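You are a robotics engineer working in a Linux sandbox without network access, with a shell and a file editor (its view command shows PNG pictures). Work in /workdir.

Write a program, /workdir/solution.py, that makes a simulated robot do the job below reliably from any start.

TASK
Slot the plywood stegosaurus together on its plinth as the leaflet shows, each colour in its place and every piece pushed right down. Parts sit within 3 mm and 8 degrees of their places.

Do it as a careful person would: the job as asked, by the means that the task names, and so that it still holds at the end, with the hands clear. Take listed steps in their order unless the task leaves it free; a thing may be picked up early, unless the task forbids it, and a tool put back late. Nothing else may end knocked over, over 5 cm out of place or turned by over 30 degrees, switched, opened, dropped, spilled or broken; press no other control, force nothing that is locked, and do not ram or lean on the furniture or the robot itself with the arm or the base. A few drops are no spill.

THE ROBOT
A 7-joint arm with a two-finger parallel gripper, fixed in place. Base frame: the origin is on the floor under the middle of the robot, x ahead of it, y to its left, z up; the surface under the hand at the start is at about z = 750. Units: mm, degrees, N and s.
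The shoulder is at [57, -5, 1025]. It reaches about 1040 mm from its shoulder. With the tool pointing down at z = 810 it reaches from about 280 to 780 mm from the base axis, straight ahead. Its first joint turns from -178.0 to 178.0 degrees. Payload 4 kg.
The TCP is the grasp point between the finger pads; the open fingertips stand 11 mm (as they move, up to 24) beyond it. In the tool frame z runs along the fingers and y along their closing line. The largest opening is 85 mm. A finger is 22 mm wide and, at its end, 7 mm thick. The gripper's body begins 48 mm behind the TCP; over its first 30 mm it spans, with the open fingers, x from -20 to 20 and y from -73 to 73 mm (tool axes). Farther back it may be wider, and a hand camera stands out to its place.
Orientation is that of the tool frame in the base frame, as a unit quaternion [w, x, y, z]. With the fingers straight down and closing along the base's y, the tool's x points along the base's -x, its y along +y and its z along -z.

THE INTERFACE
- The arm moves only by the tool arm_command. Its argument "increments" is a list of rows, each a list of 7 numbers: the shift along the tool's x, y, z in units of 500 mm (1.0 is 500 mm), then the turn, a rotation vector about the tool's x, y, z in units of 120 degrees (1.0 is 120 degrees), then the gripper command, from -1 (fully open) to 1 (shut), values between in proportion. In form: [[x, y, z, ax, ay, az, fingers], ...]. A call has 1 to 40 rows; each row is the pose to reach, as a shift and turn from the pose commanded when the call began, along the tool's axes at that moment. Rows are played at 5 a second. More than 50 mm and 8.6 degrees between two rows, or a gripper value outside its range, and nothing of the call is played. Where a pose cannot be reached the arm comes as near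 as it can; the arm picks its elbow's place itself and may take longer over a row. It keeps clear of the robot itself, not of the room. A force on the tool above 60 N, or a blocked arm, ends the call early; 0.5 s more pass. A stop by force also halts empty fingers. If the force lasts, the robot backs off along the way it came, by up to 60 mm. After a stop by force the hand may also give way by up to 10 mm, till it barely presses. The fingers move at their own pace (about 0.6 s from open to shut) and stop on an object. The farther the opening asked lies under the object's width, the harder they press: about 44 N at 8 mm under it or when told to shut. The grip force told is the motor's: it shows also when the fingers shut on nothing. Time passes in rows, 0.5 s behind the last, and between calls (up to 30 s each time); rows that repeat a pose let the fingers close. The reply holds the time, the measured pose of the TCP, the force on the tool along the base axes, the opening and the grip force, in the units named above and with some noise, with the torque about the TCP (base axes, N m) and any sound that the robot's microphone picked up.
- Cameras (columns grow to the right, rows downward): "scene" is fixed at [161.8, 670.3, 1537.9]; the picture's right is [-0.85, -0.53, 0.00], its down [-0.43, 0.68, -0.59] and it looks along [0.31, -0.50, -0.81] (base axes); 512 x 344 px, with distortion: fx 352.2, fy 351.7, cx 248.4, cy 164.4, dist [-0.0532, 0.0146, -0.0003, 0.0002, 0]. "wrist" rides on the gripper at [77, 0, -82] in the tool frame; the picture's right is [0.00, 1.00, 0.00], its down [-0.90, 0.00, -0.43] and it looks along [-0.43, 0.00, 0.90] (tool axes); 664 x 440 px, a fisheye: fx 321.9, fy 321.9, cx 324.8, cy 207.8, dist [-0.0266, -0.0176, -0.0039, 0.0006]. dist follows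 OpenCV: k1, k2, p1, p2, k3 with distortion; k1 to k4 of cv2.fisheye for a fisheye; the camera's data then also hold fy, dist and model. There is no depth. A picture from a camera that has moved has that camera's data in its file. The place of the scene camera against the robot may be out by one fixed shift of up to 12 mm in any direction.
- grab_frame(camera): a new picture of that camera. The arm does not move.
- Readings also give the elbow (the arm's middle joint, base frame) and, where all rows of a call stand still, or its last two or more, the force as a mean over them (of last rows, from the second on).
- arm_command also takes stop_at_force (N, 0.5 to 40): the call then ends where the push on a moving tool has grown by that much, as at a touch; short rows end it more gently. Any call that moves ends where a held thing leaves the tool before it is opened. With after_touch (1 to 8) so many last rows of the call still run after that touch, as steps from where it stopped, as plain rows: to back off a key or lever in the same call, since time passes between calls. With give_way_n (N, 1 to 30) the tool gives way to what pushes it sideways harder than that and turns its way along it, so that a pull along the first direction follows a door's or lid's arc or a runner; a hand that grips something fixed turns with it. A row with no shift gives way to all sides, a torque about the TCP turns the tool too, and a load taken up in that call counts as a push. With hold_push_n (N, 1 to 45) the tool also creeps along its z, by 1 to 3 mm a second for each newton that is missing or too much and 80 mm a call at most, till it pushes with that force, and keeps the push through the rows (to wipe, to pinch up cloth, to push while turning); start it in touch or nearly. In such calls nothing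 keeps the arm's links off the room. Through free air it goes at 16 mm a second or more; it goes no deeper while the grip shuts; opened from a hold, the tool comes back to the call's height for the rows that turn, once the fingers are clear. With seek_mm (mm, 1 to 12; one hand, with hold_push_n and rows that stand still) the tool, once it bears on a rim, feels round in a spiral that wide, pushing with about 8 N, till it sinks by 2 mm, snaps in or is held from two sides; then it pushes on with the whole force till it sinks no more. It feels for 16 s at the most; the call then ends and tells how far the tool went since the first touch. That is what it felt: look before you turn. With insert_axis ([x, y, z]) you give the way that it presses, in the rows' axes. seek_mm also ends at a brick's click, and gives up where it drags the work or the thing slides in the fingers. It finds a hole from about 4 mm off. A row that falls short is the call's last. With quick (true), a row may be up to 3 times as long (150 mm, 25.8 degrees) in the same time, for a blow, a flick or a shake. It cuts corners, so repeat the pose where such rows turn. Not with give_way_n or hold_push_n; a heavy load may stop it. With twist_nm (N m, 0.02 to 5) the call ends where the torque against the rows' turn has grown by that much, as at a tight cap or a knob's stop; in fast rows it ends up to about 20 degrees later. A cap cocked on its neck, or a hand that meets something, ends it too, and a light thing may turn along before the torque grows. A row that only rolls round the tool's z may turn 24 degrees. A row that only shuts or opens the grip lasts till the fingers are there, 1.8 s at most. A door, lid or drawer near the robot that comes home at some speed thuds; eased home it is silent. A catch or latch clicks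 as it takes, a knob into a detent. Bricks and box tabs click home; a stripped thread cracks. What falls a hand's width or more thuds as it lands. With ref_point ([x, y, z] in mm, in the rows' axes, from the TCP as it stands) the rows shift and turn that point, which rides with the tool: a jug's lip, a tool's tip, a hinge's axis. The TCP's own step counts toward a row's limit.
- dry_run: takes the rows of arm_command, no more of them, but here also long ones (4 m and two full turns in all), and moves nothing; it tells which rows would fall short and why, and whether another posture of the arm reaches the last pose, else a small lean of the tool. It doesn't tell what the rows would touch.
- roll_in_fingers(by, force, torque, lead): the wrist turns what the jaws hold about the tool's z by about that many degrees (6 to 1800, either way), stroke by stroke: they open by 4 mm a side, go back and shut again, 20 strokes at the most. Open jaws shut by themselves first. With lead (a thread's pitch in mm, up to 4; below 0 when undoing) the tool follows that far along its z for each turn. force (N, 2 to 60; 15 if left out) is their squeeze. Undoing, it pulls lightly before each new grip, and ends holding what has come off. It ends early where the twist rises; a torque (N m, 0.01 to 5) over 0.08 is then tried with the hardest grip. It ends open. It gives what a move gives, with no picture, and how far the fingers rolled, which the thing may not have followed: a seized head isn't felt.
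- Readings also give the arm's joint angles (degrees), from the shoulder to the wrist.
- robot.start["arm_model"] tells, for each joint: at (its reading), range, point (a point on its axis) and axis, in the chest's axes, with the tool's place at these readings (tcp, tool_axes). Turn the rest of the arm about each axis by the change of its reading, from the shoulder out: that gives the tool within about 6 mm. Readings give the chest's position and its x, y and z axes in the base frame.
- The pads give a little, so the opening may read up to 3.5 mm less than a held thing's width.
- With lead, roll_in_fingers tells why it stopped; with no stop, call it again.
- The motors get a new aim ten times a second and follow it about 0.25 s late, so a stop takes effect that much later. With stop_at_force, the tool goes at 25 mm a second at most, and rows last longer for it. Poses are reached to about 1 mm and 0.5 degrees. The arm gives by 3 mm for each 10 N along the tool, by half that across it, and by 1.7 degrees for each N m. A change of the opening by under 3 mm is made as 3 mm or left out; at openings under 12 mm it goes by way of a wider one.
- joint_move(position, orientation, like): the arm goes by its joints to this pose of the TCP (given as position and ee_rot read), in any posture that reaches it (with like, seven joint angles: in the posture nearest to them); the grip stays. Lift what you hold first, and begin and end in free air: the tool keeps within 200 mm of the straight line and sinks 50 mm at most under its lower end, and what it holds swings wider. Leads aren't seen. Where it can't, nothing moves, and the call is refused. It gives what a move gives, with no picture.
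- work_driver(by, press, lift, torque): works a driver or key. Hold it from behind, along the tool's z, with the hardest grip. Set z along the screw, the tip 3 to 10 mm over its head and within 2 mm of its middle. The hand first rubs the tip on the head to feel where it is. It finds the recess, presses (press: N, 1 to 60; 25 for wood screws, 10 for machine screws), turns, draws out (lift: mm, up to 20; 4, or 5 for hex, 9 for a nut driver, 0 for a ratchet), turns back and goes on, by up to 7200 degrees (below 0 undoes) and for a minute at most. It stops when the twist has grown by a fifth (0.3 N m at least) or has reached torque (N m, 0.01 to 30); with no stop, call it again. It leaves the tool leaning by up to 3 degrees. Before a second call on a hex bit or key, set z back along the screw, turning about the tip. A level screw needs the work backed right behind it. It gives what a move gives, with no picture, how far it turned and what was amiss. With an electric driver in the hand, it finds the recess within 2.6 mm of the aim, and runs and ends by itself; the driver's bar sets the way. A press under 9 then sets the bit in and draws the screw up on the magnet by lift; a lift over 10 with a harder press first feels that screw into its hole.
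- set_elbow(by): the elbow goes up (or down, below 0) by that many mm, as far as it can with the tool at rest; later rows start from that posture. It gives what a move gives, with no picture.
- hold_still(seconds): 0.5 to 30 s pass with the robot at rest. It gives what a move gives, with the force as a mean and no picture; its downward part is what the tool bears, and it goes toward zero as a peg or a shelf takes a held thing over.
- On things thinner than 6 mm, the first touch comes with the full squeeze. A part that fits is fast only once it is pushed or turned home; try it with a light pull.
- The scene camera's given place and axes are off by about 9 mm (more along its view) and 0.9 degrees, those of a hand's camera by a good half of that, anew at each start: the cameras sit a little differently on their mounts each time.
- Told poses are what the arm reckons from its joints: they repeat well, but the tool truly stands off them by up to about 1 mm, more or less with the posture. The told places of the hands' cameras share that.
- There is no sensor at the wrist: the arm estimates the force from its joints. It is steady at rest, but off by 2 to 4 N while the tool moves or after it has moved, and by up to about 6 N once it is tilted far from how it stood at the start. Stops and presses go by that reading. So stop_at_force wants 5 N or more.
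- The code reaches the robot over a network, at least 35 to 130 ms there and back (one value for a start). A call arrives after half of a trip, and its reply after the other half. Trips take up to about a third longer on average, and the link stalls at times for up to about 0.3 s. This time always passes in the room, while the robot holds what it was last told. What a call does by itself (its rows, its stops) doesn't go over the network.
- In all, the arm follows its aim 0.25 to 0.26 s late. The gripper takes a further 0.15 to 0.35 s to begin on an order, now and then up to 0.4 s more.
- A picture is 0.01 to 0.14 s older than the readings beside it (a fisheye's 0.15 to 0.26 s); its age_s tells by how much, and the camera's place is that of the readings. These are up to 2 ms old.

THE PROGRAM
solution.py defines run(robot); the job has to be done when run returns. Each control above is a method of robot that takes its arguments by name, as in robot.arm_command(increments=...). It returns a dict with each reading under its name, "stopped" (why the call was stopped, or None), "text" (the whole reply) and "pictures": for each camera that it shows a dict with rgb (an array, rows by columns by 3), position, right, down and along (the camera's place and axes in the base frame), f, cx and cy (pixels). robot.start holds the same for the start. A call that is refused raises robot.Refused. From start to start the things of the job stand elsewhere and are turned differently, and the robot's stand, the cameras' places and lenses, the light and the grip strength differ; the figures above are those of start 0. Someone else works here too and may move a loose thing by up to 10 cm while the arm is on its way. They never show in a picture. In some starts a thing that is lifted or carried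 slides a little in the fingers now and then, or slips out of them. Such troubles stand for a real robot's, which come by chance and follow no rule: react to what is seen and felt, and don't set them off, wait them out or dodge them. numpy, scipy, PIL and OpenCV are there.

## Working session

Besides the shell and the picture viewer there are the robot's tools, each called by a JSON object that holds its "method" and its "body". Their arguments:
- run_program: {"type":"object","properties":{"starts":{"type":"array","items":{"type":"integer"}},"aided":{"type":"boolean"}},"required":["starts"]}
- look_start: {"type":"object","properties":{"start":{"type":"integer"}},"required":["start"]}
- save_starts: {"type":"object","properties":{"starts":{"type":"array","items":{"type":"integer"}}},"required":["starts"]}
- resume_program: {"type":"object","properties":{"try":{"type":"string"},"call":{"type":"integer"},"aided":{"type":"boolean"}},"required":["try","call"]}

Start 0 reads:
time_s: 0.0
position: [503.2, 31.7, 1003.5]
ee_rot: [0.0, 0.0, 1.0, 0.0]
contact_force: [0.0, 0.0, 0.0]
torque: [0.0, 0.0, 0.0]
opening: 85.3
finger_force: 0.0
joint angles: [-30.2, 30.1, -54.3, 87.7, 24.9, 75.1, 153.2]
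elbow: [234.0, -111.2, 1391.0]
chest position: [0.0, -0.1, 1024.6]
chest axes: [[1.0, -0.0002, 0.0], [0.0002, 1.0, 0.0], [0.0, 0.0, 1.0]]
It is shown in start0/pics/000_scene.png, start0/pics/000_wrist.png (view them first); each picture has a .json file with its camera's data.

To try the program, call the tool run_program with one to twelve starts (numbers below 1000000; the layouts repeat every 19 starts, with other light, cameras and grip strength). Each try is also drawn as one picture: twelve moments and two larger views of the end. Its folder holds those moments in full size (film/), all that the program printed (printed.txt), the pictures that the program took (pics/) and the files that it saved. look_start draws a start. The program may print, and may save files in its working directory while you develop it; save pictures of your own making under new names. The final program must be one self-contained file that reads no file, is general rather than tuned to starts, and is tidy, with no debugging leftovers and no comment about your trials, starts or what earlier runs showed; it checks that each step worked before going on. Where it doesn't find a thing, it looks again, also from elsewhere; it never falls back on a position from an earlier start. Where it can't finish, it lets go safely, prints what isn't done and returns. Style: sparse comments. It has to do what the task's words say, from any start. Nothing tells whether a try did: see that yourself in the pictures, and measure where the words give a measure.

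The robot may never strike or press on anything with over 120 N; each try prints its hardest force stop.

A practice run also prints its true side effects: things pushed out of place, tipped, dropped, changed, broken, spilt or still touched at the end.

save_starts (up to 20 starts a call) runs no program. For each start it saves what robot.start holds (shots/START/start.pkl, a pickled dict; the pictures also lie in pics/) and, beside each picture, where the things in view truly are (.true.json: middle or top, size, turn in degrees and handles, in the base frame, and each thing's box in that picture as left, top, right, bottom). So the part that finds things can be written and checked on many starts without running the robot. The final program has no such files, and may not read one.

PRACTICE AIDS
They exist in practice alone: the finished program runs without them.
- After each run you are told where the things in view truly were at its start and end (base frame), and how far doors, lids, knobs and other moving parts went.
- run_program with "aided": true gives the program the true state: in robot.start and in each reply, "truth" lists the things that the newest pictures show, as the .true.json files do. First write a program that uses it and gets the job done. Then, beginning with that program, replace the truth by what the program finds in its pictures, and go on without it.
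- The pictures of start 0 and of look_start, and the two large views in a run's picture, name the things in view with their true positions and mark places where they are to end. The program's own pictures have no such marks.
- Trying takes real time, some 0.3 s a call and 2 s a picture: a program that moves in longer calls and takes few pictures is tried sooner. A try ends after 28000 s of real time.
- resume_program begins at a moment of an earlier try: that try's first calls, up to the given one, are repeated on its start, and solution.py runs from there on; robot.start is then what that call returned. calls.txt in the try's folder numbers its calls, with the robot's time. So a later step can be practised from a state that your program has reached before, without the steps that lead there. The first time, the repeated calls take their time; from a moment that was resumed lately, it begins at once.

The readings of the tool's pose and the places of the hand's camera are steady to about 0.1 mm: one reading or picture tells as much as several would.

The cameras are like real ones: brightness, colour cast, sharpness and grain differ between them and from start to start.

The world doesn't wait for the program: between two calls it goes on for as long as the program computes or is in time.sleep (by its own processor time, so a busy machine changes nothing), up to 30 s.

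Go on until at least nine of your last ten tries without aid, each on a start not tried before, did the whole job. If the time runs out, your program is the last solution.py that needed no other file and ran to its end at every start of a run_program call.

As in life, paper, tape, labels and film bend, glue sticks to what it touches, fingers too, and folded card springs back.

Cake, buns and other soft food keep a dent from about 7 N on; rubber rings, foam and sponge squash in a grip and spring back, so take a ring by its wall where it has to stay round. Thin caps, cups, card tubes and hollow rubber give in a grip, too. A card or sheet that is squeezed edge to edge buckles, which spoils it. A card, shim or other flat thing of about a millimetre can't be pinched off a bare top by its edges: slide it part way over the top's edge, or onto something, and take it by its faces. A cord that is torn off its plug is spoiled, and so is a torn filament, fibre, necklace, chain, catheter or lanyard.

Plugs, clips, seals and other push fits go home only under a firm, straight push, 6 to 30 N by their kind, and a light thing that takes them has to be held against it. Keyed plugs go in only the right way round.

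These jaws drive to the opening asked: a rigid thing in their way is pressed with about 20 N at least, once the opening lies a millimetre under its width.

```bash
cd /workdir; ls -laR . | head -50; cat start0/pics/*.json; nproc; free -g; python3 -c "import cv2, numpy, scipy; print(cv2.__version__, numpy.__version__, scipy.__version__)"; python3 --version; pip list 2>/dev/null
```

```text
.:
total 16
drwxr-xr-x  4 agent agent 4096 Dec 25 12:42 .
drwxr-xr-x 22 root  root  4096 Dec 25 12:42 ..
drwxr-xr-x  2 agent agent 4096 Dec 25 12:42 pics
drwxr-xr-x  3 agent agent 4096 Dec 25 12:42 start0

./pics:
total 8
drwxr-xr-x 2 agent agent 4096 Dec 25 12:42 .
drwxr-xr-x 4 agent agent 4096 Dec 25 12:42 ..

./start0:
total 12
drwxr-xr-x 3 agent agent 4096 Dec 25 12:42 .
drwxr-xr-x 4 agent agent 4096 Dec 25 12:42 ..
drwxr-xr-x 2 agent agent 4096 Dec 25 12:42 pics

./start0/pics:
total 760
drwxr-xr-x 2 agent agent   4096 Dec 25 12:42 .
drwxr-xr-x 3 agent agent   4096 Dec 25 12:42 ..
-rw-r--r-- 1 agent agent    276 Jan  1  1970 000_scene.json
-rw-r--r-- 1 agent agent 313110 Jan  1  1970 000_scene.png
-rw-r--r-- 1 agent agent    270 Jan  1  1970 000_wrist.json
-rw-r--r-- 1 agent agent 444339 Jan  1  1970 000_wrist.png
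{"position": [161.8, 670.3, 1537.9], "right": [-0.8481, -0.5299, 0.0], "down": [-0.4277, 0.6845, -0.5903], "along": [0.3128, -0.5006, -0.8072], "f": 352.2, "cx": 248.4, "cy": 164.4, "fy": 351.7, "dist": [-0.0532, 0.0146, -0.0003, 0.0002, 0], "model": "radial", "age_s": 0.124}{"position": [426.3, 32.1, 1083.7], "right": [0.0005, 1.0, 0.0008], "down": [0.9021, -0.0007, 0.4316], "along": [0.4316, 0.0005, -0.9021], "f": 321.9, "cx": 324.8, "cy": 207.8, "fy": 321.9, "dist": [-0.0266, -0.0176, -0.0039, 0.0006], "model": "fisheye", "age_s": 0.208}2
               total        used        free      shared  buff/cache   available
Mem:               3           0           3           0           0           3
Swap:              0           0           0
4.12.0 2.3.5 1.16.1
Python 3.13.15
```

View /workdir/start0/pics/000_scene.png

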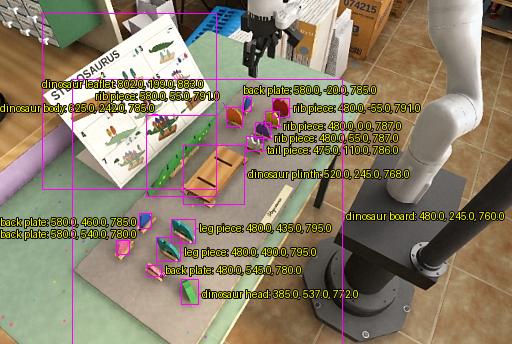

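View /workdir/start0/pics/000_wrist.png

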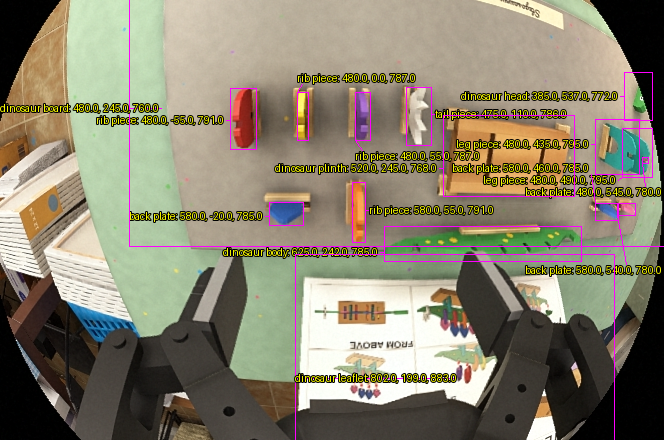

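{"method": "save_starts", "body": {"starts": [0,1,2,3,4,5,6,7,8,9,10,11,12,13,14,15,16,17,18]}}

```text
shots/0: start.pkl, pics/000_scene.true.json, pics/000_wrist.true.json
shots/1: start.pkl, pics/000_scene.true.json, pics/000_wrist.true.json
shots/2: start.pkl, pics/000_scene.true.json, pics/000_wrist.true.json
shots/3: start.pkl, pics/000_scene.true.json, pics/000_wrist.true.json
shots/4: start.pkl, pics/000_scene.true.json, pics/000_wrist.true.json
shots/5: start.pkl, pics/000_scene.true.json, pics/000_wrist.true.json
shots/6: start.pkl, pics/000_scene.true.json, pics/000_wrist.true.json
shots/7: start.pkl, pics/000_scene.true.json, pics/000_wrist.true.json
shots/8: start.pkl, pics/000_scene.true.json, pics/000_wrist.true.json
shots/9: start.pkl, pics/000_scene.true.json, pics/000_wrist.true.json
shots/10: start.pkl, pics/000_scene.true.json, pics/000_wrist.true.json
shots/11: start.pkl, pics/000_scene.true.json, pics/000_wrist.true.json
shots/12: start.pkl, pics/000_scene.true.json, pics/000_wrist.true.json
shots/13: start.pkl, pics/000_scene.true.json, pics/000_wrist.true.json
shots/14: start.pkl, pics/000_scene.true.json, pics/000_wrist.true.json
shots/15: start.pkl, pics/000_scene.true.json, pics/000_wrist.true.json
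shots/16: start.pkl, pics/000_scene.true.json, pics/000_wrist.true.json
shots/17: start.pkl, pics/000_scene.true.json, pics/000_wrist.true.json
shots/18: start.pkl, pics/000_scene.true.json, pics/000_wrist.true.json
```

```bash
cd /workdir; ls -R shots/0; cat shots/0/pics/000_scene.true.json; echo; cat shots/0/pics/000_wrist.true.json; echo; python3 -c "
import pickle
d=pickle.load(open('shots/0/start.pkl','rb'))
for k,v in d.items():
    if k!='pictures': print(k,v)
for k,v in d['pictures'].items():
    print(k,{a:(b if a!='rgb' else b.shape) for a,b in v.items()})
"
```

```text
shots/0:
pics
start.pkl

shots/0/pics:
000_scene.json
000_scene.png
000_scene.true.json
000_wrist.json
000_wrist.png
000_wrist.true.json
{"time_s": 0.0, "things": [{"name": "leg piece", "centre": [480.0, 435.0, 795.0], "size": [58.0, 6.0, 72.0], "yaw": 0.0, "tilt": 0, "foot_top_z": [759.0, 831.0], "box": [171, 219, 195, 243]}, {"name": "leg piece", "centre": [480.0, 490.0, 795.0], "size": [58.0, 6.0, 72.0], "yaw": 0.0, "tilt": 0, "foot_top_z": [759.0, 831.0], "box": [156, 237, 180, 261]}, {"name": "dinosaur body", "centre": [625.0, 242.0, 785.0], "size": [310.0, 6.0, 52.0], "yaw": -90.0, "tilt": 0, "foot_top_z": [759.0, 811.0], "box": [146, 115, 216, 196]}, {"name": "rib piece", "centre": [480.0, 0.0, 787.0], "size": [46.0, 6.0, 56.0], "yaw": 0.0, "tilt": 0, "foot_top_z": [759.0, 815.0], "box": [265, 111, 279, 126]}, {"name": "rib piece", "centre": [580.0, 55.0, 791.0], "size": [56.0, 6.0, 64.0], "yaw": 0.0, "tilt": 0, "foot_top_z": [759.0, 823.0], "box": [226, 107, 242, 126]}, {"name": "rib piece", "centre": [480.0, -55.0, 791.0], "size": [56.0, 6.0, 64.0], "yaw": 0.0, "tilt": 0, "foot_top_z": [759.0, 823.0], "box": [272, 98, 289, 117]}, {"name": "rib piece", "centre": [480.0, 55.0, 787.0], "size":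 [46.0, 6.0, 56.0], "yaw": 0.0, "tilt": 0, "foot_top_z": [759.0, 815.0], "box": [255, 122, 270, 138]}, {"name": "back plate", "centre": [480.0, 545.0, 780.0], "size": [35.0, 6.0, 42.0], "yaw": 0.0, "tilt": 0, "foot_top_z": [759.0, 801.0], "box": [147, 265, 161, 276]}, {"name": "back plate", "centre": [580.0, 460.0, 785.0], "size": [35.0, 6.0, 52.0], "yaw": -90.0, "tilt": 0, "foot_top_z": [759.0, 811.0], "box": [139, 213, 151, 228]}, {"name": "back plate", "centre": [580.0, -20.0, 785.0], "size": [35.0, 6.0, 52.0], "yaw": -90.0, "tilt": 0, "foot_top_z": [759.0, 811.0], "box": [243, 97, 251, 111]}, {"name": "back plate", "centre": [580.0, 540.0, 780.0], "size": [35.0, 6.0, 42.0], "yaw": -90.0, "tilt": 0, "foot_top_z": [759.0, 801.0], "box": [116, 240, 129, 254]}, {"name": "dinosaur head", "centre": [385.0, 537.0, 772.0], "size": [53.0, 15.0, 26.0], "yaw": -29.0, "tilt": 0, "foot_top_z": [759.0, 785.0], "box": [181, 279, 198, 304]}, {"name": "tail piece", "centre": [475.0, 110.0, 786.0], "size": [54.0, 6.0, 54.0], "yaw": 0.0, "tilt": 0, "foot_top_z": [759.0, 813.0], "box": [246, 136, 263, 150]}, {"name": "dinosaur plinth", "centre": [520.0, 245.0, 768.0], "size": [170.0, 84.0, 18.0], "yaw": -90.0, "tilt": 0, "foot_top_z": [759.0, 777.0], "box": [183, 145, 244, 204]}, {"name": "dinosaur board", "centre": [480.0, 245.0, 760.0], "size": [800.0, 340.0, 21.0], "yaw": -90.0, "tilt": 0, "foot_top_z": [750.0, 771.0], "box": [72, 79, 342, 348]}, {"name": "dinosaur leaflet", "centre": [802.0, 199.0, 883.0], "size": [420.0, 193.0, 265.0], "yaw": -93.0, "tilt": 0, "foot_top_z": [750.0, 1015.0], "box": [42, 13, 216, 189]}]}
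{"time_s": 0.0, "things": [{"name": "leg piece", "centre": [480.0, 435.0, 795.0], "size": [58.0, 6.0, 72.0], "yaw": 0.0, "tilt": 0, "foot_top_z": [759.0, 831.0], "box": [595, 119, 639, 174]}, {"name": "leg piece", "centre": [480.0, 490.0, 795.0], "size": [58.0, 6.0, 72.0], "yaw": 0.0, "tilt": 0, "foot_top_z": [759.0, 831.0], "box": [622, 128, 652, 177]}, {"name": "dinosaur body", "centre": [625.0, 242.0, 785.0], "size": [310.0, 6.0, 52.0], "yaw": -90.0, "tilt": 0, "foot_top_z": [759.0, 811.0], "box": [384, 226, 581, 261]}, {"name": "rib piece", "centre": [480.0, 0.0, 787.0], "size": [46.0, 6.0, 56.0], "yaw": 0.0, "tilt": 0, "foot_top_z": [759.0, 815.0], "box": [297, 92, 308, 140]}, {"name": "rib piece", "centre": [580.0, 55.0, 791.0], "size": [56.0, 6.0, 64.0], "yaw": 0.0, "tilt": 0, "foot_top_z": [759.0, 823.0], "box": [352, 182, 365, 242]}, {"name": "rib piece", "centre": [480.0, -55.0, 791.0], "size": [56.0, 6.0, 64.0], "yaw": 0.0, "tilt": 0, "foot_top_z": [759.0, 823.0], "box": [230, 88, 256, 149]}, {"name": "rib piece", "centre": [480.0, 55.0, 787.0], "size": [46.0, 6.0, 56.0], "yaw": 0.0, "tilt": 0, "foot_top_z": [759.0, 815.0], "box": [355, 92, 370, 140]}, {"name": "back plate", "centre": [480.0, 545.0, 780.0], "size": [35.0, 6.0, 42.0], "yaw": 0.0, "tilt": 0, "foot_top_z": [759.0, 801.0], "box": [642, 157, 648, 163]}, {"name": "back plate", "centre": [580.0, 460.0, 785.0], "size": [35.0, 6.0, 52.0], "yaw": -90.0, "tilt": 0, "foot_top_z": [759.0, 811.0], "box": [595, 203, 618, 220]}, {"name": "back plate", "centre": [580.0, -20.0, 785.0], "size": [35.0, 6.0, 52.0], "yaw": -90.0, "tilt": 0, "foot_top_z": [759.0, 811.0], "box": [269, 202, 303, 225]}, {"name": "back plate", "centre": [580.0, 540.0, 780.0], "size": [35.0, 6.0, 42.0], "yaw": -90.0, "tilt": 0, "foot_top_z":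 [759.0, 801.0], "box": [617, 203, 635, 215]}, {"name": "dinosaur head", "centre": [385.0, 537.0, 772.0], "size": [53.0, 15.0, 26.0], "yaw": -29.0, "tilt": 0, "foot_top_z": [759.0, 785.0], "box": [624, 72, 652, 120]}, {"name": "tail piece", "centre": [475.0, 110.0, 786.0], "size": [54.0, 6.0, 54.0], "yaw": 0.0, "tilt": 0, "foot_top_z": [759.0, 813.0], "box": [406, 87, 431, 145]}, {"name": "dinosaur plinth", "centre": [520.0, 245.0, 768.0], "size": [170.0, 84.0, 18.0], "yaw": -90.0, "tilt": 0, "foot_top_z": [759.0, 777.0], "box": [443, 115, 574, 196]}, {"name": "dinosaur board", "centre": [480.0, 245.0, 760.0], "size": [800.0, 340.0, 21.0], "yaw": -90.0, "tilt": 0, "foot_top_z": [750.0, 771.0], "box": [129, -21, 664, 246]}, {"name": "dinosaur leaflet", "centre": [802.0, 199.0, 883.0], "size": [420.0, 193.0, 265.0], "yaw": -93.0, "tilt": 0, "foot_top_z": [750.0, 1015.0], "box": [295, 254, 614, 500]}]}
stopped None
text time_s: 0.0
position: [503.2, 31.7, 1003.5]
ee_rot: [0.0, 0.0, 1.0, 0.0]
contact_force: [0.0, 0.0, 0.0]
torque: [0.0, 0.0, 0.0]
opening: 85.3
finger_force: 0.0
joint angles: [-30.2, 30.1, -54.3, 87.7, 24.9, 75.1, 153.2]
elbow: [234.0, -111.2, 1391.0]
chest position: [0.0, -0.1, 1024.6]
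chest axes: [[1.0, -0.0002, 0.0], [0.0002, 1.0, 0.0], [0.0, 0.0, 1.0]]
time_s 0.0
position [503.2, 31.7, 1003.5]
ee_rot [0.0, 0.0, 1.0, 0.0]
contact_force [0.0, 0.0, 0.0]
torque [0.0, 0.0, 0.0]
opening 85.3
finger_force 0.0
joint angles [-30.2, 30.1, -54.3, 87.7, 24.9, 75.1, 153.2]
elbow [234.0, -111.2, 1391.0]
chest position [0.0, -0.1, 1024.6]
chest axes [[1.0, -0.0002, 0.0], [0.0002, 1.0, 0.0], [0.0, 0.0, 1.0]]
arm_model {'at': [-30.23, 30.11, -54.25, 87.69, 24.94, 75.08, 153.15], 'range': [[-175.0, 175.0], [-126.0, 126.0], [-175.0, 175.0], [2.0, 145.0], [-175.0, 175.0], [-117.0, 117.0], [-175.0, 175.0]], 'point': [[60.0, 0.0, -128.4], [57.3, -4.6, 0.0], [145.3, -63.3, 182.0], [234.5, -111.0, 366.6], [412.2, -14.6, 315.4], [503.4, 31.8, 288.1], [503.3, 31.9, 120.6]], 'axis': [[0.0, 0.0, 1.0], [0.5035, 0.864, 0.0], [-0.4334, 0.2526, -0.8651], [-0.3124, 0.8583, 0.4072], [-0.8621, -0.4362, 0.2579], [-0.4515, 0.8923, -0.0002], [0.0003, 0.0004, 1.0]], 'slides': [False, False, False, False, False, False, False], 'tcp': [503.2, 31.8, -21.4], 'tool_axes': [[-1.0, 0.0001, 0.0003], [0.0001, 1.0, -0.0004], [-0.0003, -0.0004, -1.0]]}
scene {'position': array([ 161.8,  670.3, 1537.9]), 'right': array([-0.8481, -0.5299,  0.    ]), 'down': array([-0.4277,  0.6845, -0.5903]), 'along': array([ 0.3128, -0.5006, -0.8072]), 'f': 352.2, 'cx': 248.4, 'cy': 164.4, 'fy': 351.7, 'dist': array([-0.0532,  0.0146, -0.0003,  0.0002,  0.    ]), 'model': 'radial', 'age_s': 0.124, 'rgb': (344, 512, 3)}
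wrist {'position': array([ 426.3,   32.1, 1083.7]), 'right': array([5.e-04, 1.e+00, 8.e-04]), 'down': array([ 9.021e-01, -7.000e-04,  4.316e-01]), 'along': array([ 4.316e-01,  5.000e-04, -9.021e-01]), 'f': 321.9, 'cx': 324.8, 'cy': 207.8, 'fy': 321.9, 'dist': array([-0.0266, -0.0176, -0.0039,  0.0006]), 'model': 'fisheye', 'age_s': 0.208, 'rgb': (440, 664, 3)}
```

```bash
cd /workdir; mkdir -p v; python3 -c "
import pickle,cv2,numpy as np
d=pickle.load(open('shots/0/start.pkl','rb'))
for k,v in d['pictures'].items():
    cv2.imwrite(f'v/s0_{k}.png',cv2.resize(v['rgb'][...,::-1],None,fx=3 if k=='scene' else 2.4,fy=3 if k=='scene' else 2.4,interpolation=cv2.INTER_CUBIC))
ims=[];ws=[]
for s in range(19):
    d=pickle.load(open(f'shots/{s}/start.pkl','rb'))
    ims.append(cv2.resize(d['pictures']['scene']['rgb'][...,::-1],(512,344)));ws.append(cv2.resize(d['pictures']['wrist']['rgb'][...,::-1],(664,440)))
    print(s,d['position'],d['ee_rot'],d['chest position'],d['pictures']['scene']['position'],d['pictures']['scene']['rgb'].shape,d['pictures']['wrist']['rgb'].shape,d['pictures']['wrist']['f'],d['pictures']['wrist']['dist'],d['joint angles'])
ims.append(ims[0]*0);ws.append(ws[0]*0)
cv2.imwrite('v/all_scene.png',np.vstack([np.hstack(ims[i*4:i*4+4]) for i in range(5)]))
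cv2.imwrite('v/all_wrist.png',np.vstack([np.hstack(ws[i*4:i*4+4]) for i in range(5)]))
"
```

```text
0 [503.2, 31.7, 1003.5] [0.0, 0.0, 1.0, 0.0] [0.0, -0.1, 1024.6] [ 161.8  670.3 1537.9] (344, 512, 3) (440, 664, 3) 321.9 [-0.0266 -0.0176 -0.0039  0.0006] [-30.2, 30.1, -54.3, 87.7, 24.9, 75.1, 153.2]
1 [484.5, 237.7, 1087.3] [0.0, 0.0, 1.0, 0.0] [0.1, -0.0, 1024.7] [ 222.8 -379.  1366.2] (344, 512, 3) (440, 664, 3) 321.9 [-0.0266 -0.0176 -0.0039  0.0006] [13.9, 26.5, -26.3, 67.3, 11.4, 88.6, 142.0]
2 [283.6, 361.8, 1080.9] [0.0, 0.001, 1.0, 0.001] [-0.1, -0.0, 1024.8] [ 189.4 -306.3 1462.7] (344, 512, 3) (440, 664, 3) 321.9 [-0.0266 -0.0176 -0.0039  0.0006] [58.8, 15.6, 1.1, 81.7, -0.3, 82.7, 122.2]
3 [450.9, 152.3, 1091.7] [0.001, 0.0, 1.0, 0.001] [0.2, 0.2, 1025.0] [   4.5  937.3 1720.7] (344, 512, 3) (440, 664, 3) 321.9 [-0.0266 -0.0176 -0.0039  0.0006] [-7.5, 19.0, -41.2, 79.9, 12.5, 85.5, 146.9]
4 [483.3, 248.5, 1052.8] [0.0, 0.001, 1.0, 0.0] [-0.0, -0.2, 1024.9] [ -62.7  951.1 1613.6] (344, 512, 3) (440, 664, 3) 321.9 [-0.0266 -0.0176 -0.0039  0.0006] [16.1, 27.3, -24.0, 71.9, 10.8, 82.9, 140.9]
5 [231.0, 370.0, 1065.7] [0.0, 0.0, 1.0, 0.001] [-0.2, -0.2, 1024.9] [ 175.2 -167.1 1547.8] (344, 512, 3) (440, 664, 3) 321.9 [-0.0266 -0.0176 -0.0039  0.0006] [63.4, 13.6, -2.0, 87.1, 0.4, 79.2, 114.5]
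6 [324.7, 292.3, 1026.1] [0.0, 0.001, 1.0, 0.0] [0.0, -0.1, 1024.8] [ 302.4  733.9 1565.2] (344, 512, 3) (440, 664, 3) 321.9 [-0.0266 -0.0176 -0.0039  0.0006] [42.2, 13.4, -6.8, 94.9, 1.6, 71.7, 130.6]
7 [457.6, -46.3, 1035.5] [-0.001, 0.002, 1.0, 0.003] [-0.2, -0.1, 1024.9] [  82.7 1185.2 1515.3] (344, 512, 3) (440, 664, 3) 321.9 [-0.0266 -0.0176 -0.0039  0.0006] [120.8, -47.9, 78.9, 94.3, 46.7, 95.1, 138.3]
8 [390.2, 242.7, 1109.0] [0.0, 0.0, 1.0, 0.0] [0.0, 0.1, 1024.8] [  97.1 -443.  1754.9] (344, 512, 3) (440, 664, 3) 321.9 [-0.0266 -0.0176 -0.0039  0.0006] [31.5, 13.4, -6.1, 79.6, 1.4, 87.1, 142.5]
9 [494.4, 144.4, 1050.1] [0.0, 0.0, 1.0, 0.0] [0.3, -0.0, 1024.7] [ 467.2  930.4 1321.5] (344, 512, 3) (440, 664, 3) 321.9 [-0.0266 -0.0176 -0.0039  0.0006] [-10.4, 27.3, -46.5, 78.8, 19.6, 82.1, 144.5]
10 [504.0, 63.1, 1012.0] [0.001, 0.001, 1.0, 0.002] [-0.1, 0.0, 1024.8] [ 293.8  781.7 1472. ] (344, 512, 3) (440, 664, 3) 321.9 [-0.0266 -0.0176 -0.0039  0.0006] [-25.3, 29.6, -52.9, 86.0, 23.8, 76.1, 150.3]
11 [439.0, -320.6, 1047.0] [0.0, 0.0, 1.0, -0.001] [-0.0, 0.1, 1024.9] [   8.4 1030.5 2096.8] (344, 512, 3) (440, 664, 3) 321.9 [-0.0266 -0.0176 -0.0039  0.0006] [-29.5, 26.4, 18.0, 72.8, -7.9, 82.0, -133.2]
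12 [368.7, 274.8, 1010.8] [0.0, 0.0, 1.0, 0.0] [-0.1, -0.0, 1024.8] [ 394.5 -112.1 1572.8] (344, 512, 3) (440, 664, 3) 321.9 [-0.0266 -0.0176 -0.0039  0.0006] [34.4, 16.7, -9.4, 93.6, 2.9, 69.9, 135.6]
13 [476.0, 121.5, 1061.1] [0.001, 0.001, 1.0, 0.001] [-0.1, -0.0, 1024.8] [-101.3  811.8 1659.8] (344, 512, 3) (440, 664, 3) 321.9 [-0.0266 -0.0176 -0.0039  0.0006] [-22.2, 28.3, -61.9, 81.9, 24.8, 84.3, 140.8]
14 [452.9, -300.3, 1042.3] [0.0, 0.0, 1.0, 0.001] [-0.1, -0.1, 1024.8] [-187.9 1129.9 1914. ] (344, 512, 3) (440, 664, 3) 321.9 [-0.0266 -0.0176 -0.0039  0.0006] [-22.9, 26.7, 24.3, 74.0, -10.9, 81.6, -133.5]
15 [475.8, 262.1, 1035.0] [0.0, 0.002, 1.0, 0.0] [-0.0, -0.1, 1024.8] [ 288.  -287.5 1458.4] (344, 512, 3) (440, 664, 3) 321.9 [-0.0266 -0.0176 -0.0039  0.0006] [18.9, 27.6, -21.9, 74.5, 10.1, 79.9, 139.4]
16 [541.9, 39.6, 1012.2] [0.0, 0.0, 1.0, 0.0] [0.0, -0.1, 1024.9] [ -46.6  757.4 1672.2] (344, 512, 3) (440, 664, 3) 321.9 [-0.0266 -0.0176 -0.0039  0.0006] [-25.5, 34.8, -53.3, 78.7, 27.7, 80.0, 152.5]
17 [301.0, 347.7, 1068.3] [0.0, 0.0, 1.0, 0.001] [-0.1, -0.1, 1024.8] [ 254.5 -275.8 1515.1] (344, 512, 3) (440, 664, 3) 321.9 [-0.0266 -0.0176 -0.0039  0.0006] [54.4, 15.6, -1.0, 84.0, 0.3, 80.4, 124.6]
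18 [480.8, 175.2, 1053.9] [0.002, 0.001, 1.0, 0.001] [0.1, 0.0, 1024.7] [  77.4  652.4 1384.4] (344, 512, 3) (440, 664, 3) 321.9 [-0.0266 -0.0176 -0.0039  0.0006] [-1.0, 24.3, -36.5, 79.1, 14.4, 81.1, 144.7]
```

View /workdir/v/s0_scene.png

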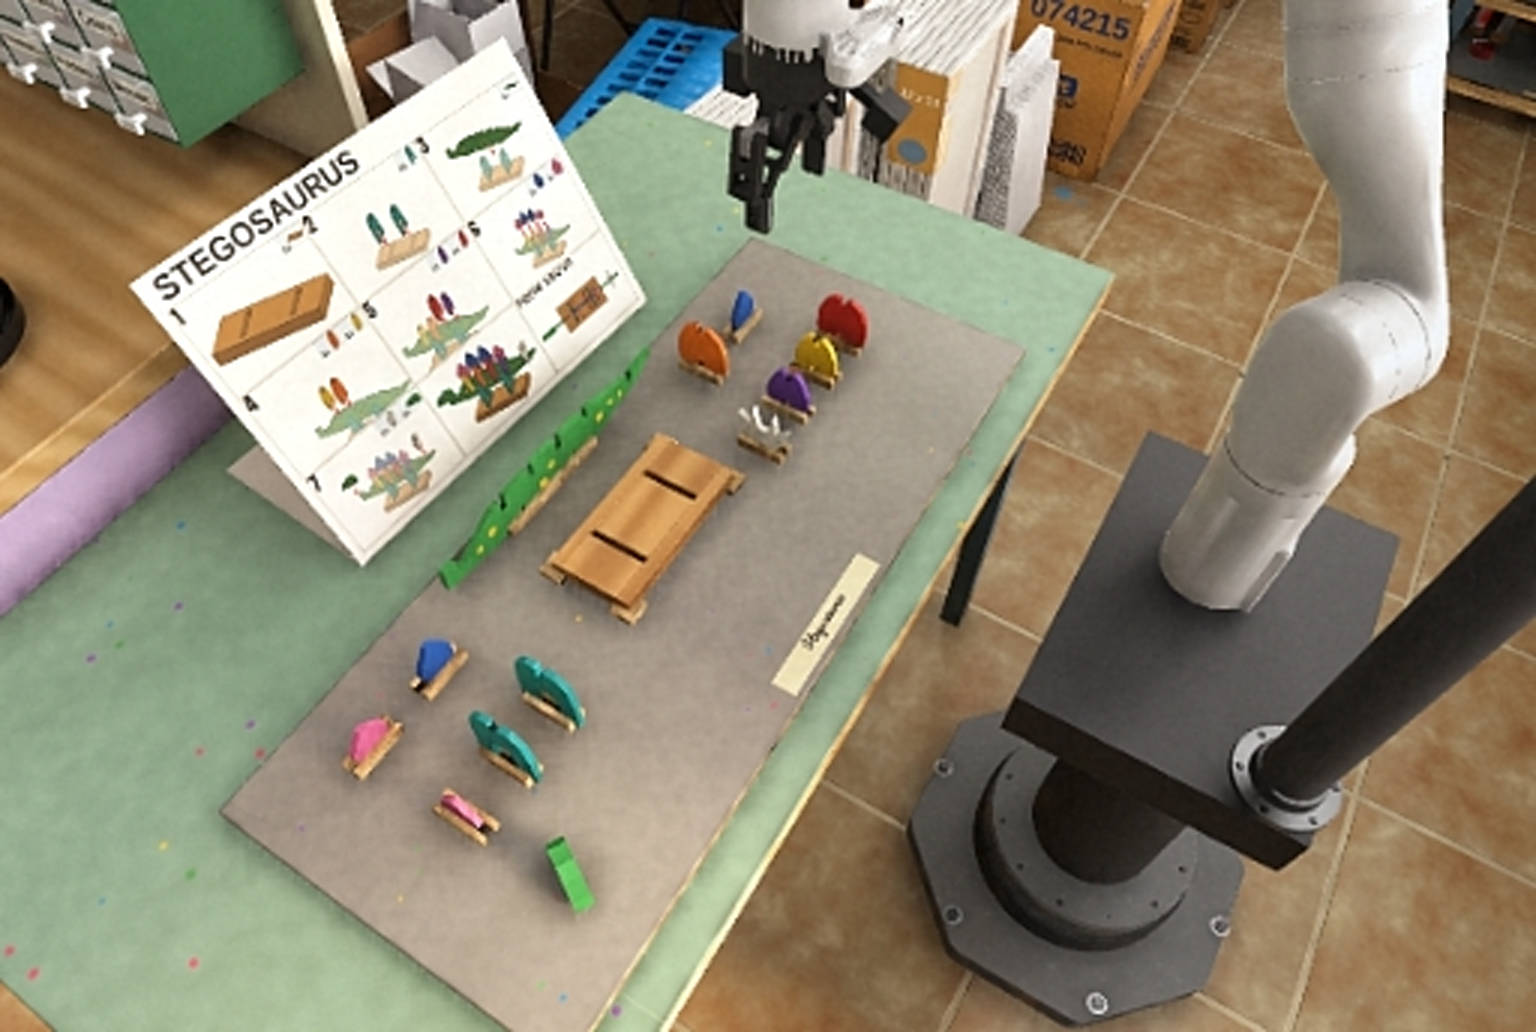

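View /workdir/v/s0_wrist.png

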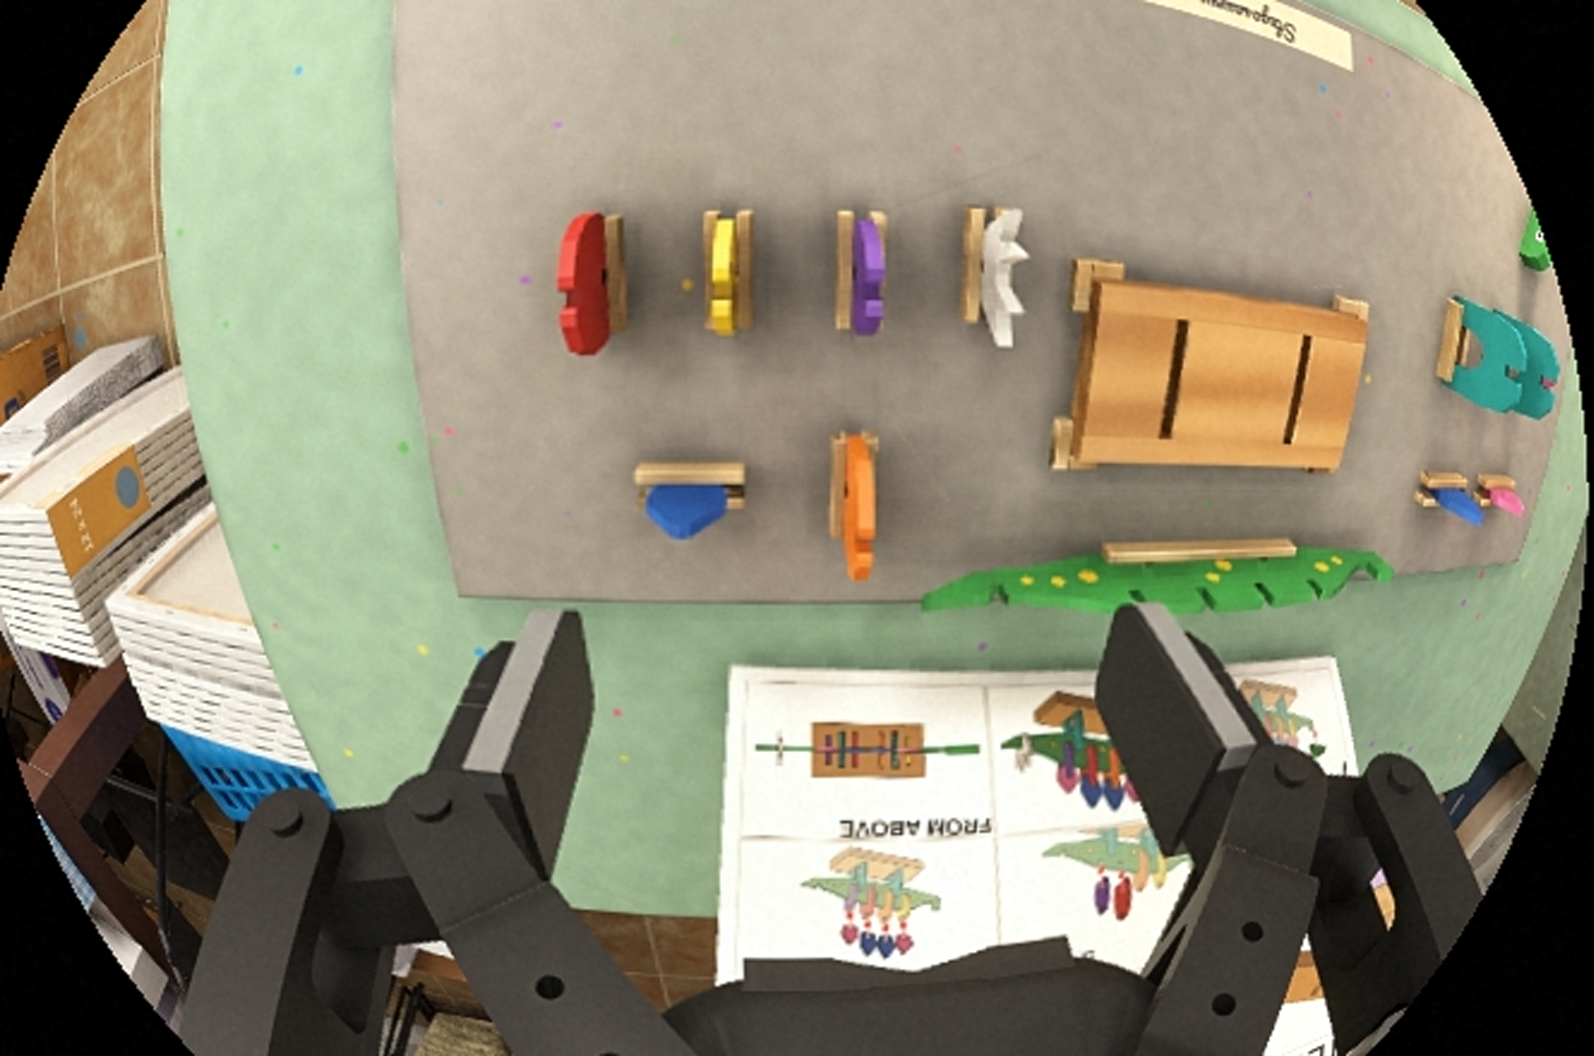

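View /workdir/v/all_scene.png

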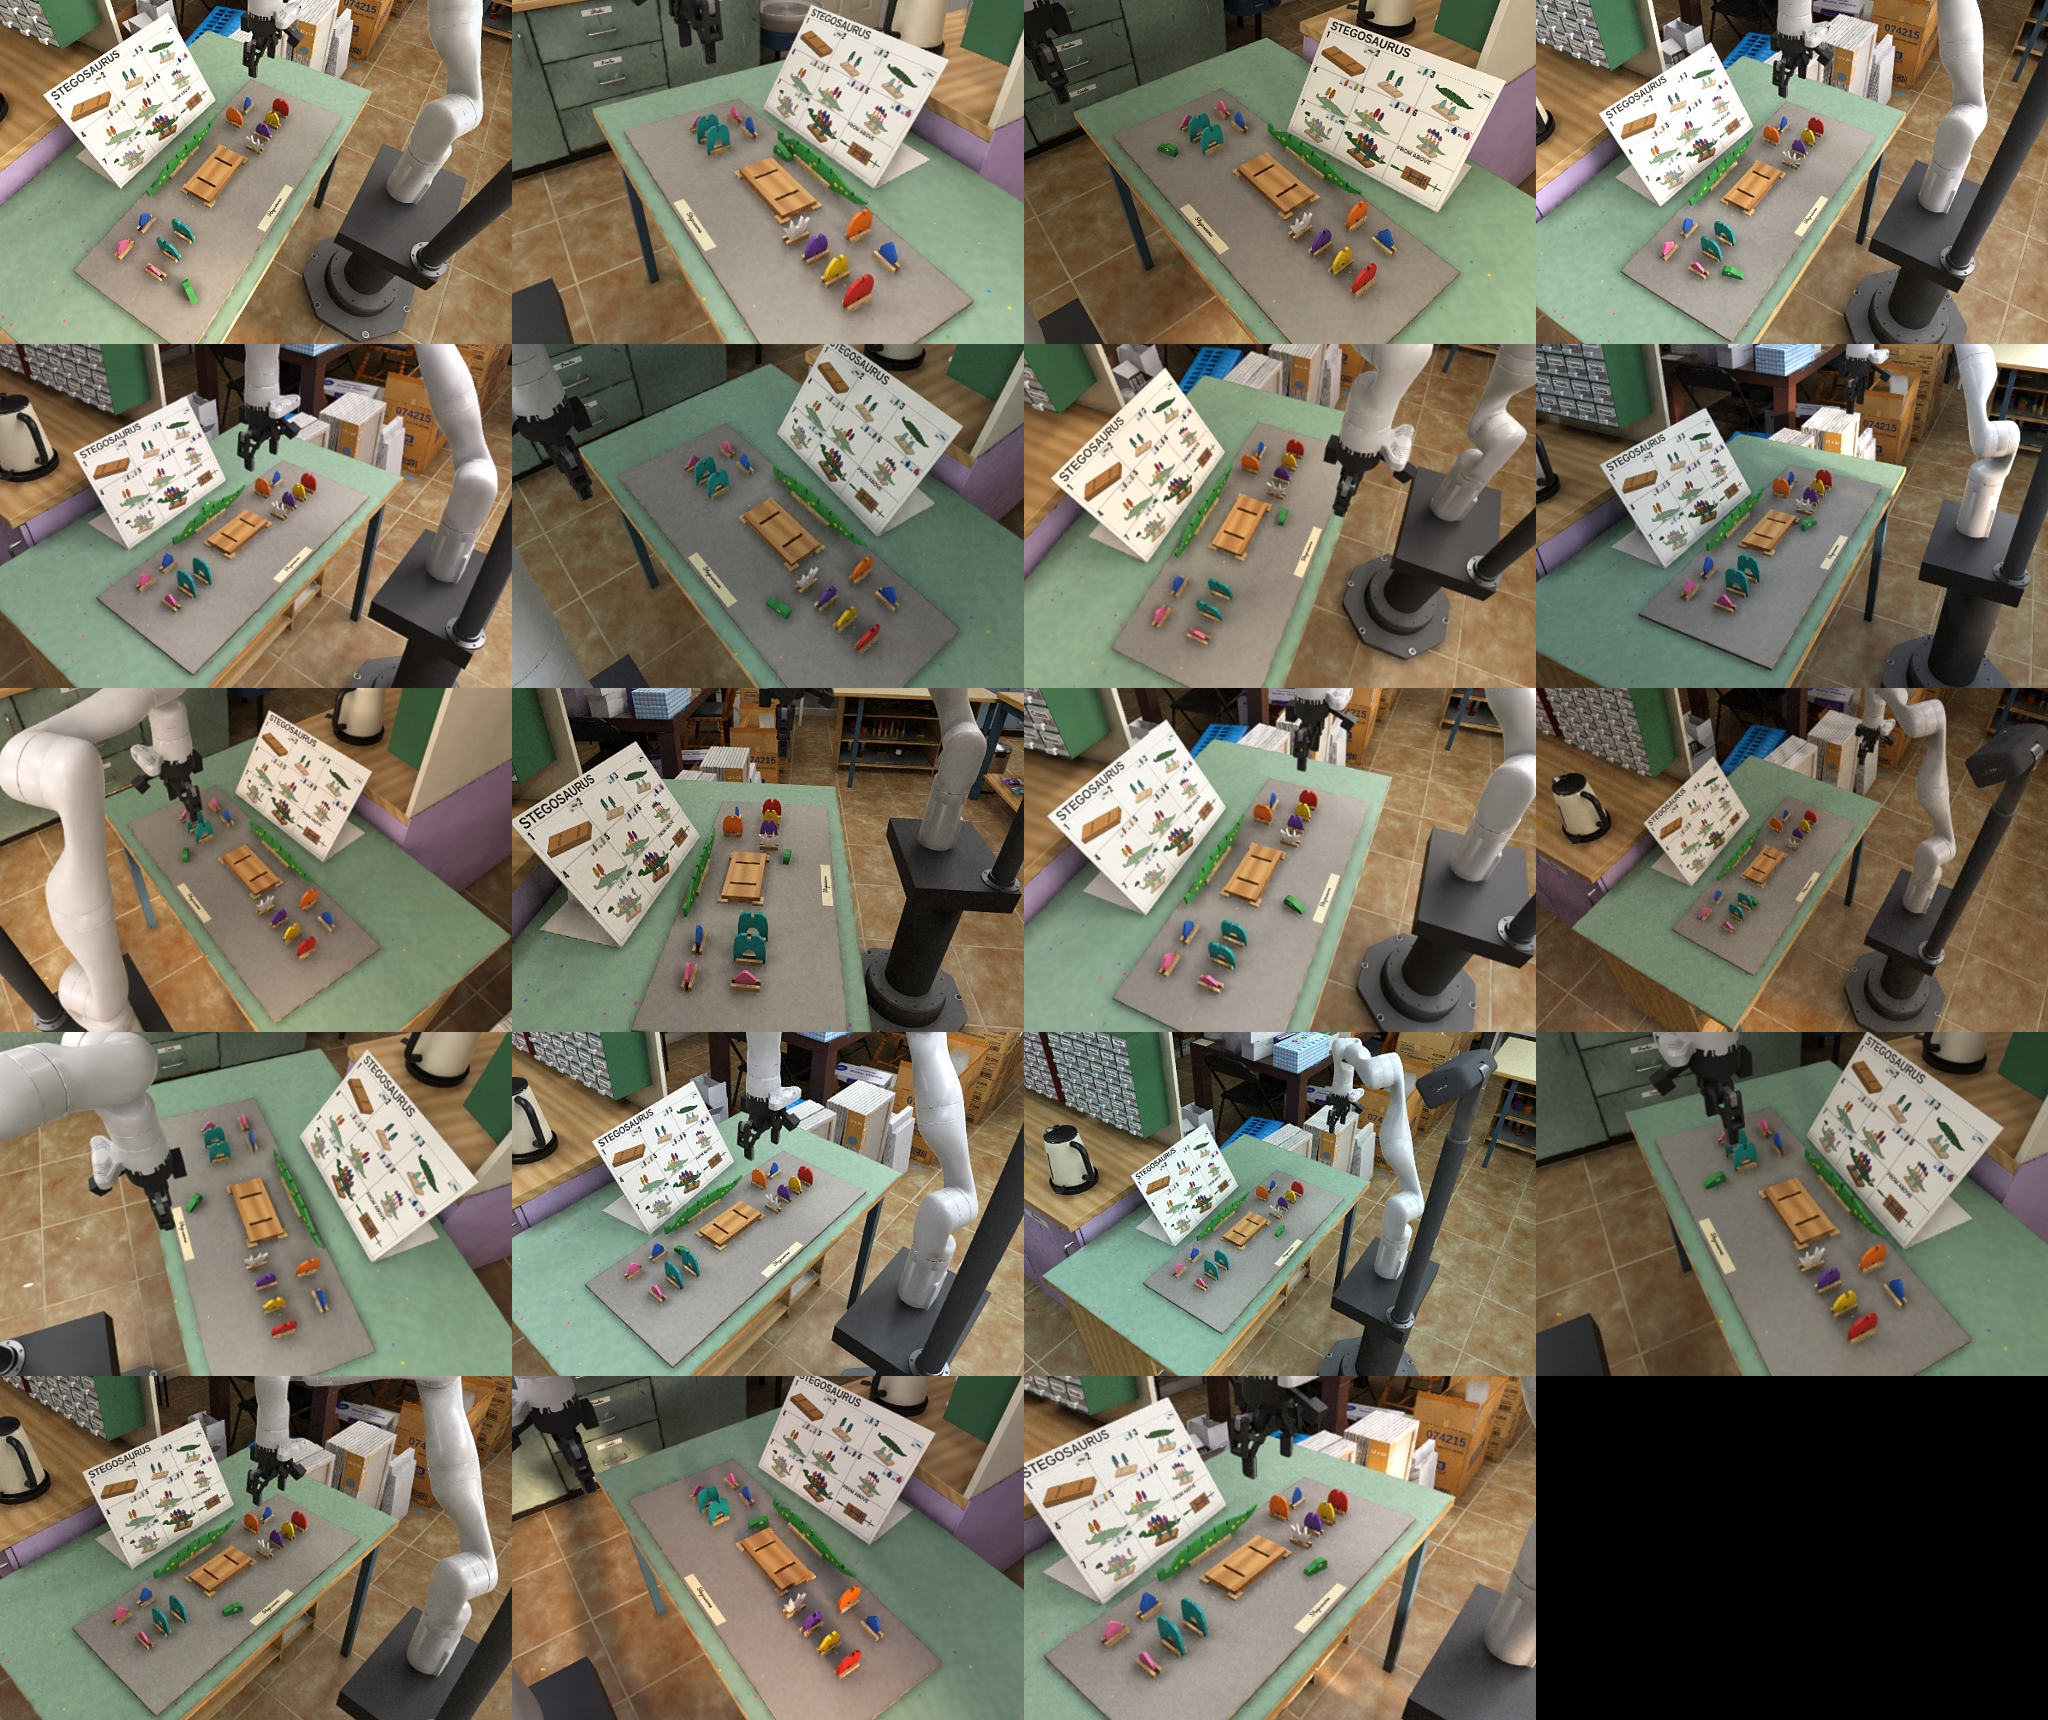

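```bash
cd /workdir; python3 -c "
import json,numpy as np
for s in range(19):
    T=json.load(open(f'shots/{s}/pics/000_scene.true.json'))['things']
    b=[t for t in T if t['name']=='dinosaur board'][0]
    a=np.radians(b['yaw']+90);R=np.array([[np.cos(a),-np.sin(a)],[np.sin(a),np.cos(a)]])
    print(s,'board',b['centre'],b['yaw'],b['foot_top_z'],len(T))
    o=''
    for t in T:
        p=R.T@(np.array(t['centre'][:2])-b['centre'][:2])
        o+=f\" {t['name'].replace('dinosaur ','')[:4]}({p[0]:.0f},{p[1]:.0f},{t['centre'][2]-b['centre'][2]:.0f},{t['yaw']-b['yaw']:.0f})\"
    print(o)
"
```

```text
0 board [480.0, 245.0, 760.0] -90.0 [750.0, 771.0] 16
 leg (0,190,35,90) leg (0,245,35,90) body(145,-3,25,0) rib (0,-245,27,90) rib (100,-190,31,90) rib (0,-300,31,90) rib (0,-190,27,90) back(0,300,20,90) back(100,215,25,0) back(100,-265,25,0) back(100,295,20,0) head(-95,292,12,61) tail(-5,-135,26,90) plin(40,0,8,0) boar(0,0,0,0) leaf(322,-46,123,-3)
1 board [580.0, 195.0, 760.0] -90.0 [750.0, 771.0] 15
 leg (0,190,35,90) leg (0,245,35,90) body(145,-3,25,0) rib (0,-245,27,90) rib (100,-190,31,90) rib (0,-300,31,90) rib (0,-190,27,90) back(0,300,20,90) back(100,215,25,0) back(100,-265,25,0) back(100,295,20,0) head(119,93,12,186) tail(-5,-135,26,90) boar(0,0,0,0) plin(40,0,8,0)Traceback (most recent call last):
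  File "<string>", line 5, in <module>
    b=[t for t in T if t['name']=='dinosaur board'][0]
      ~~~~~~~~~~~~~~~~~~~~~~~~~~~~~~~~~~~~~~~~~~~~~^^^
IndexError: list index out of range
```

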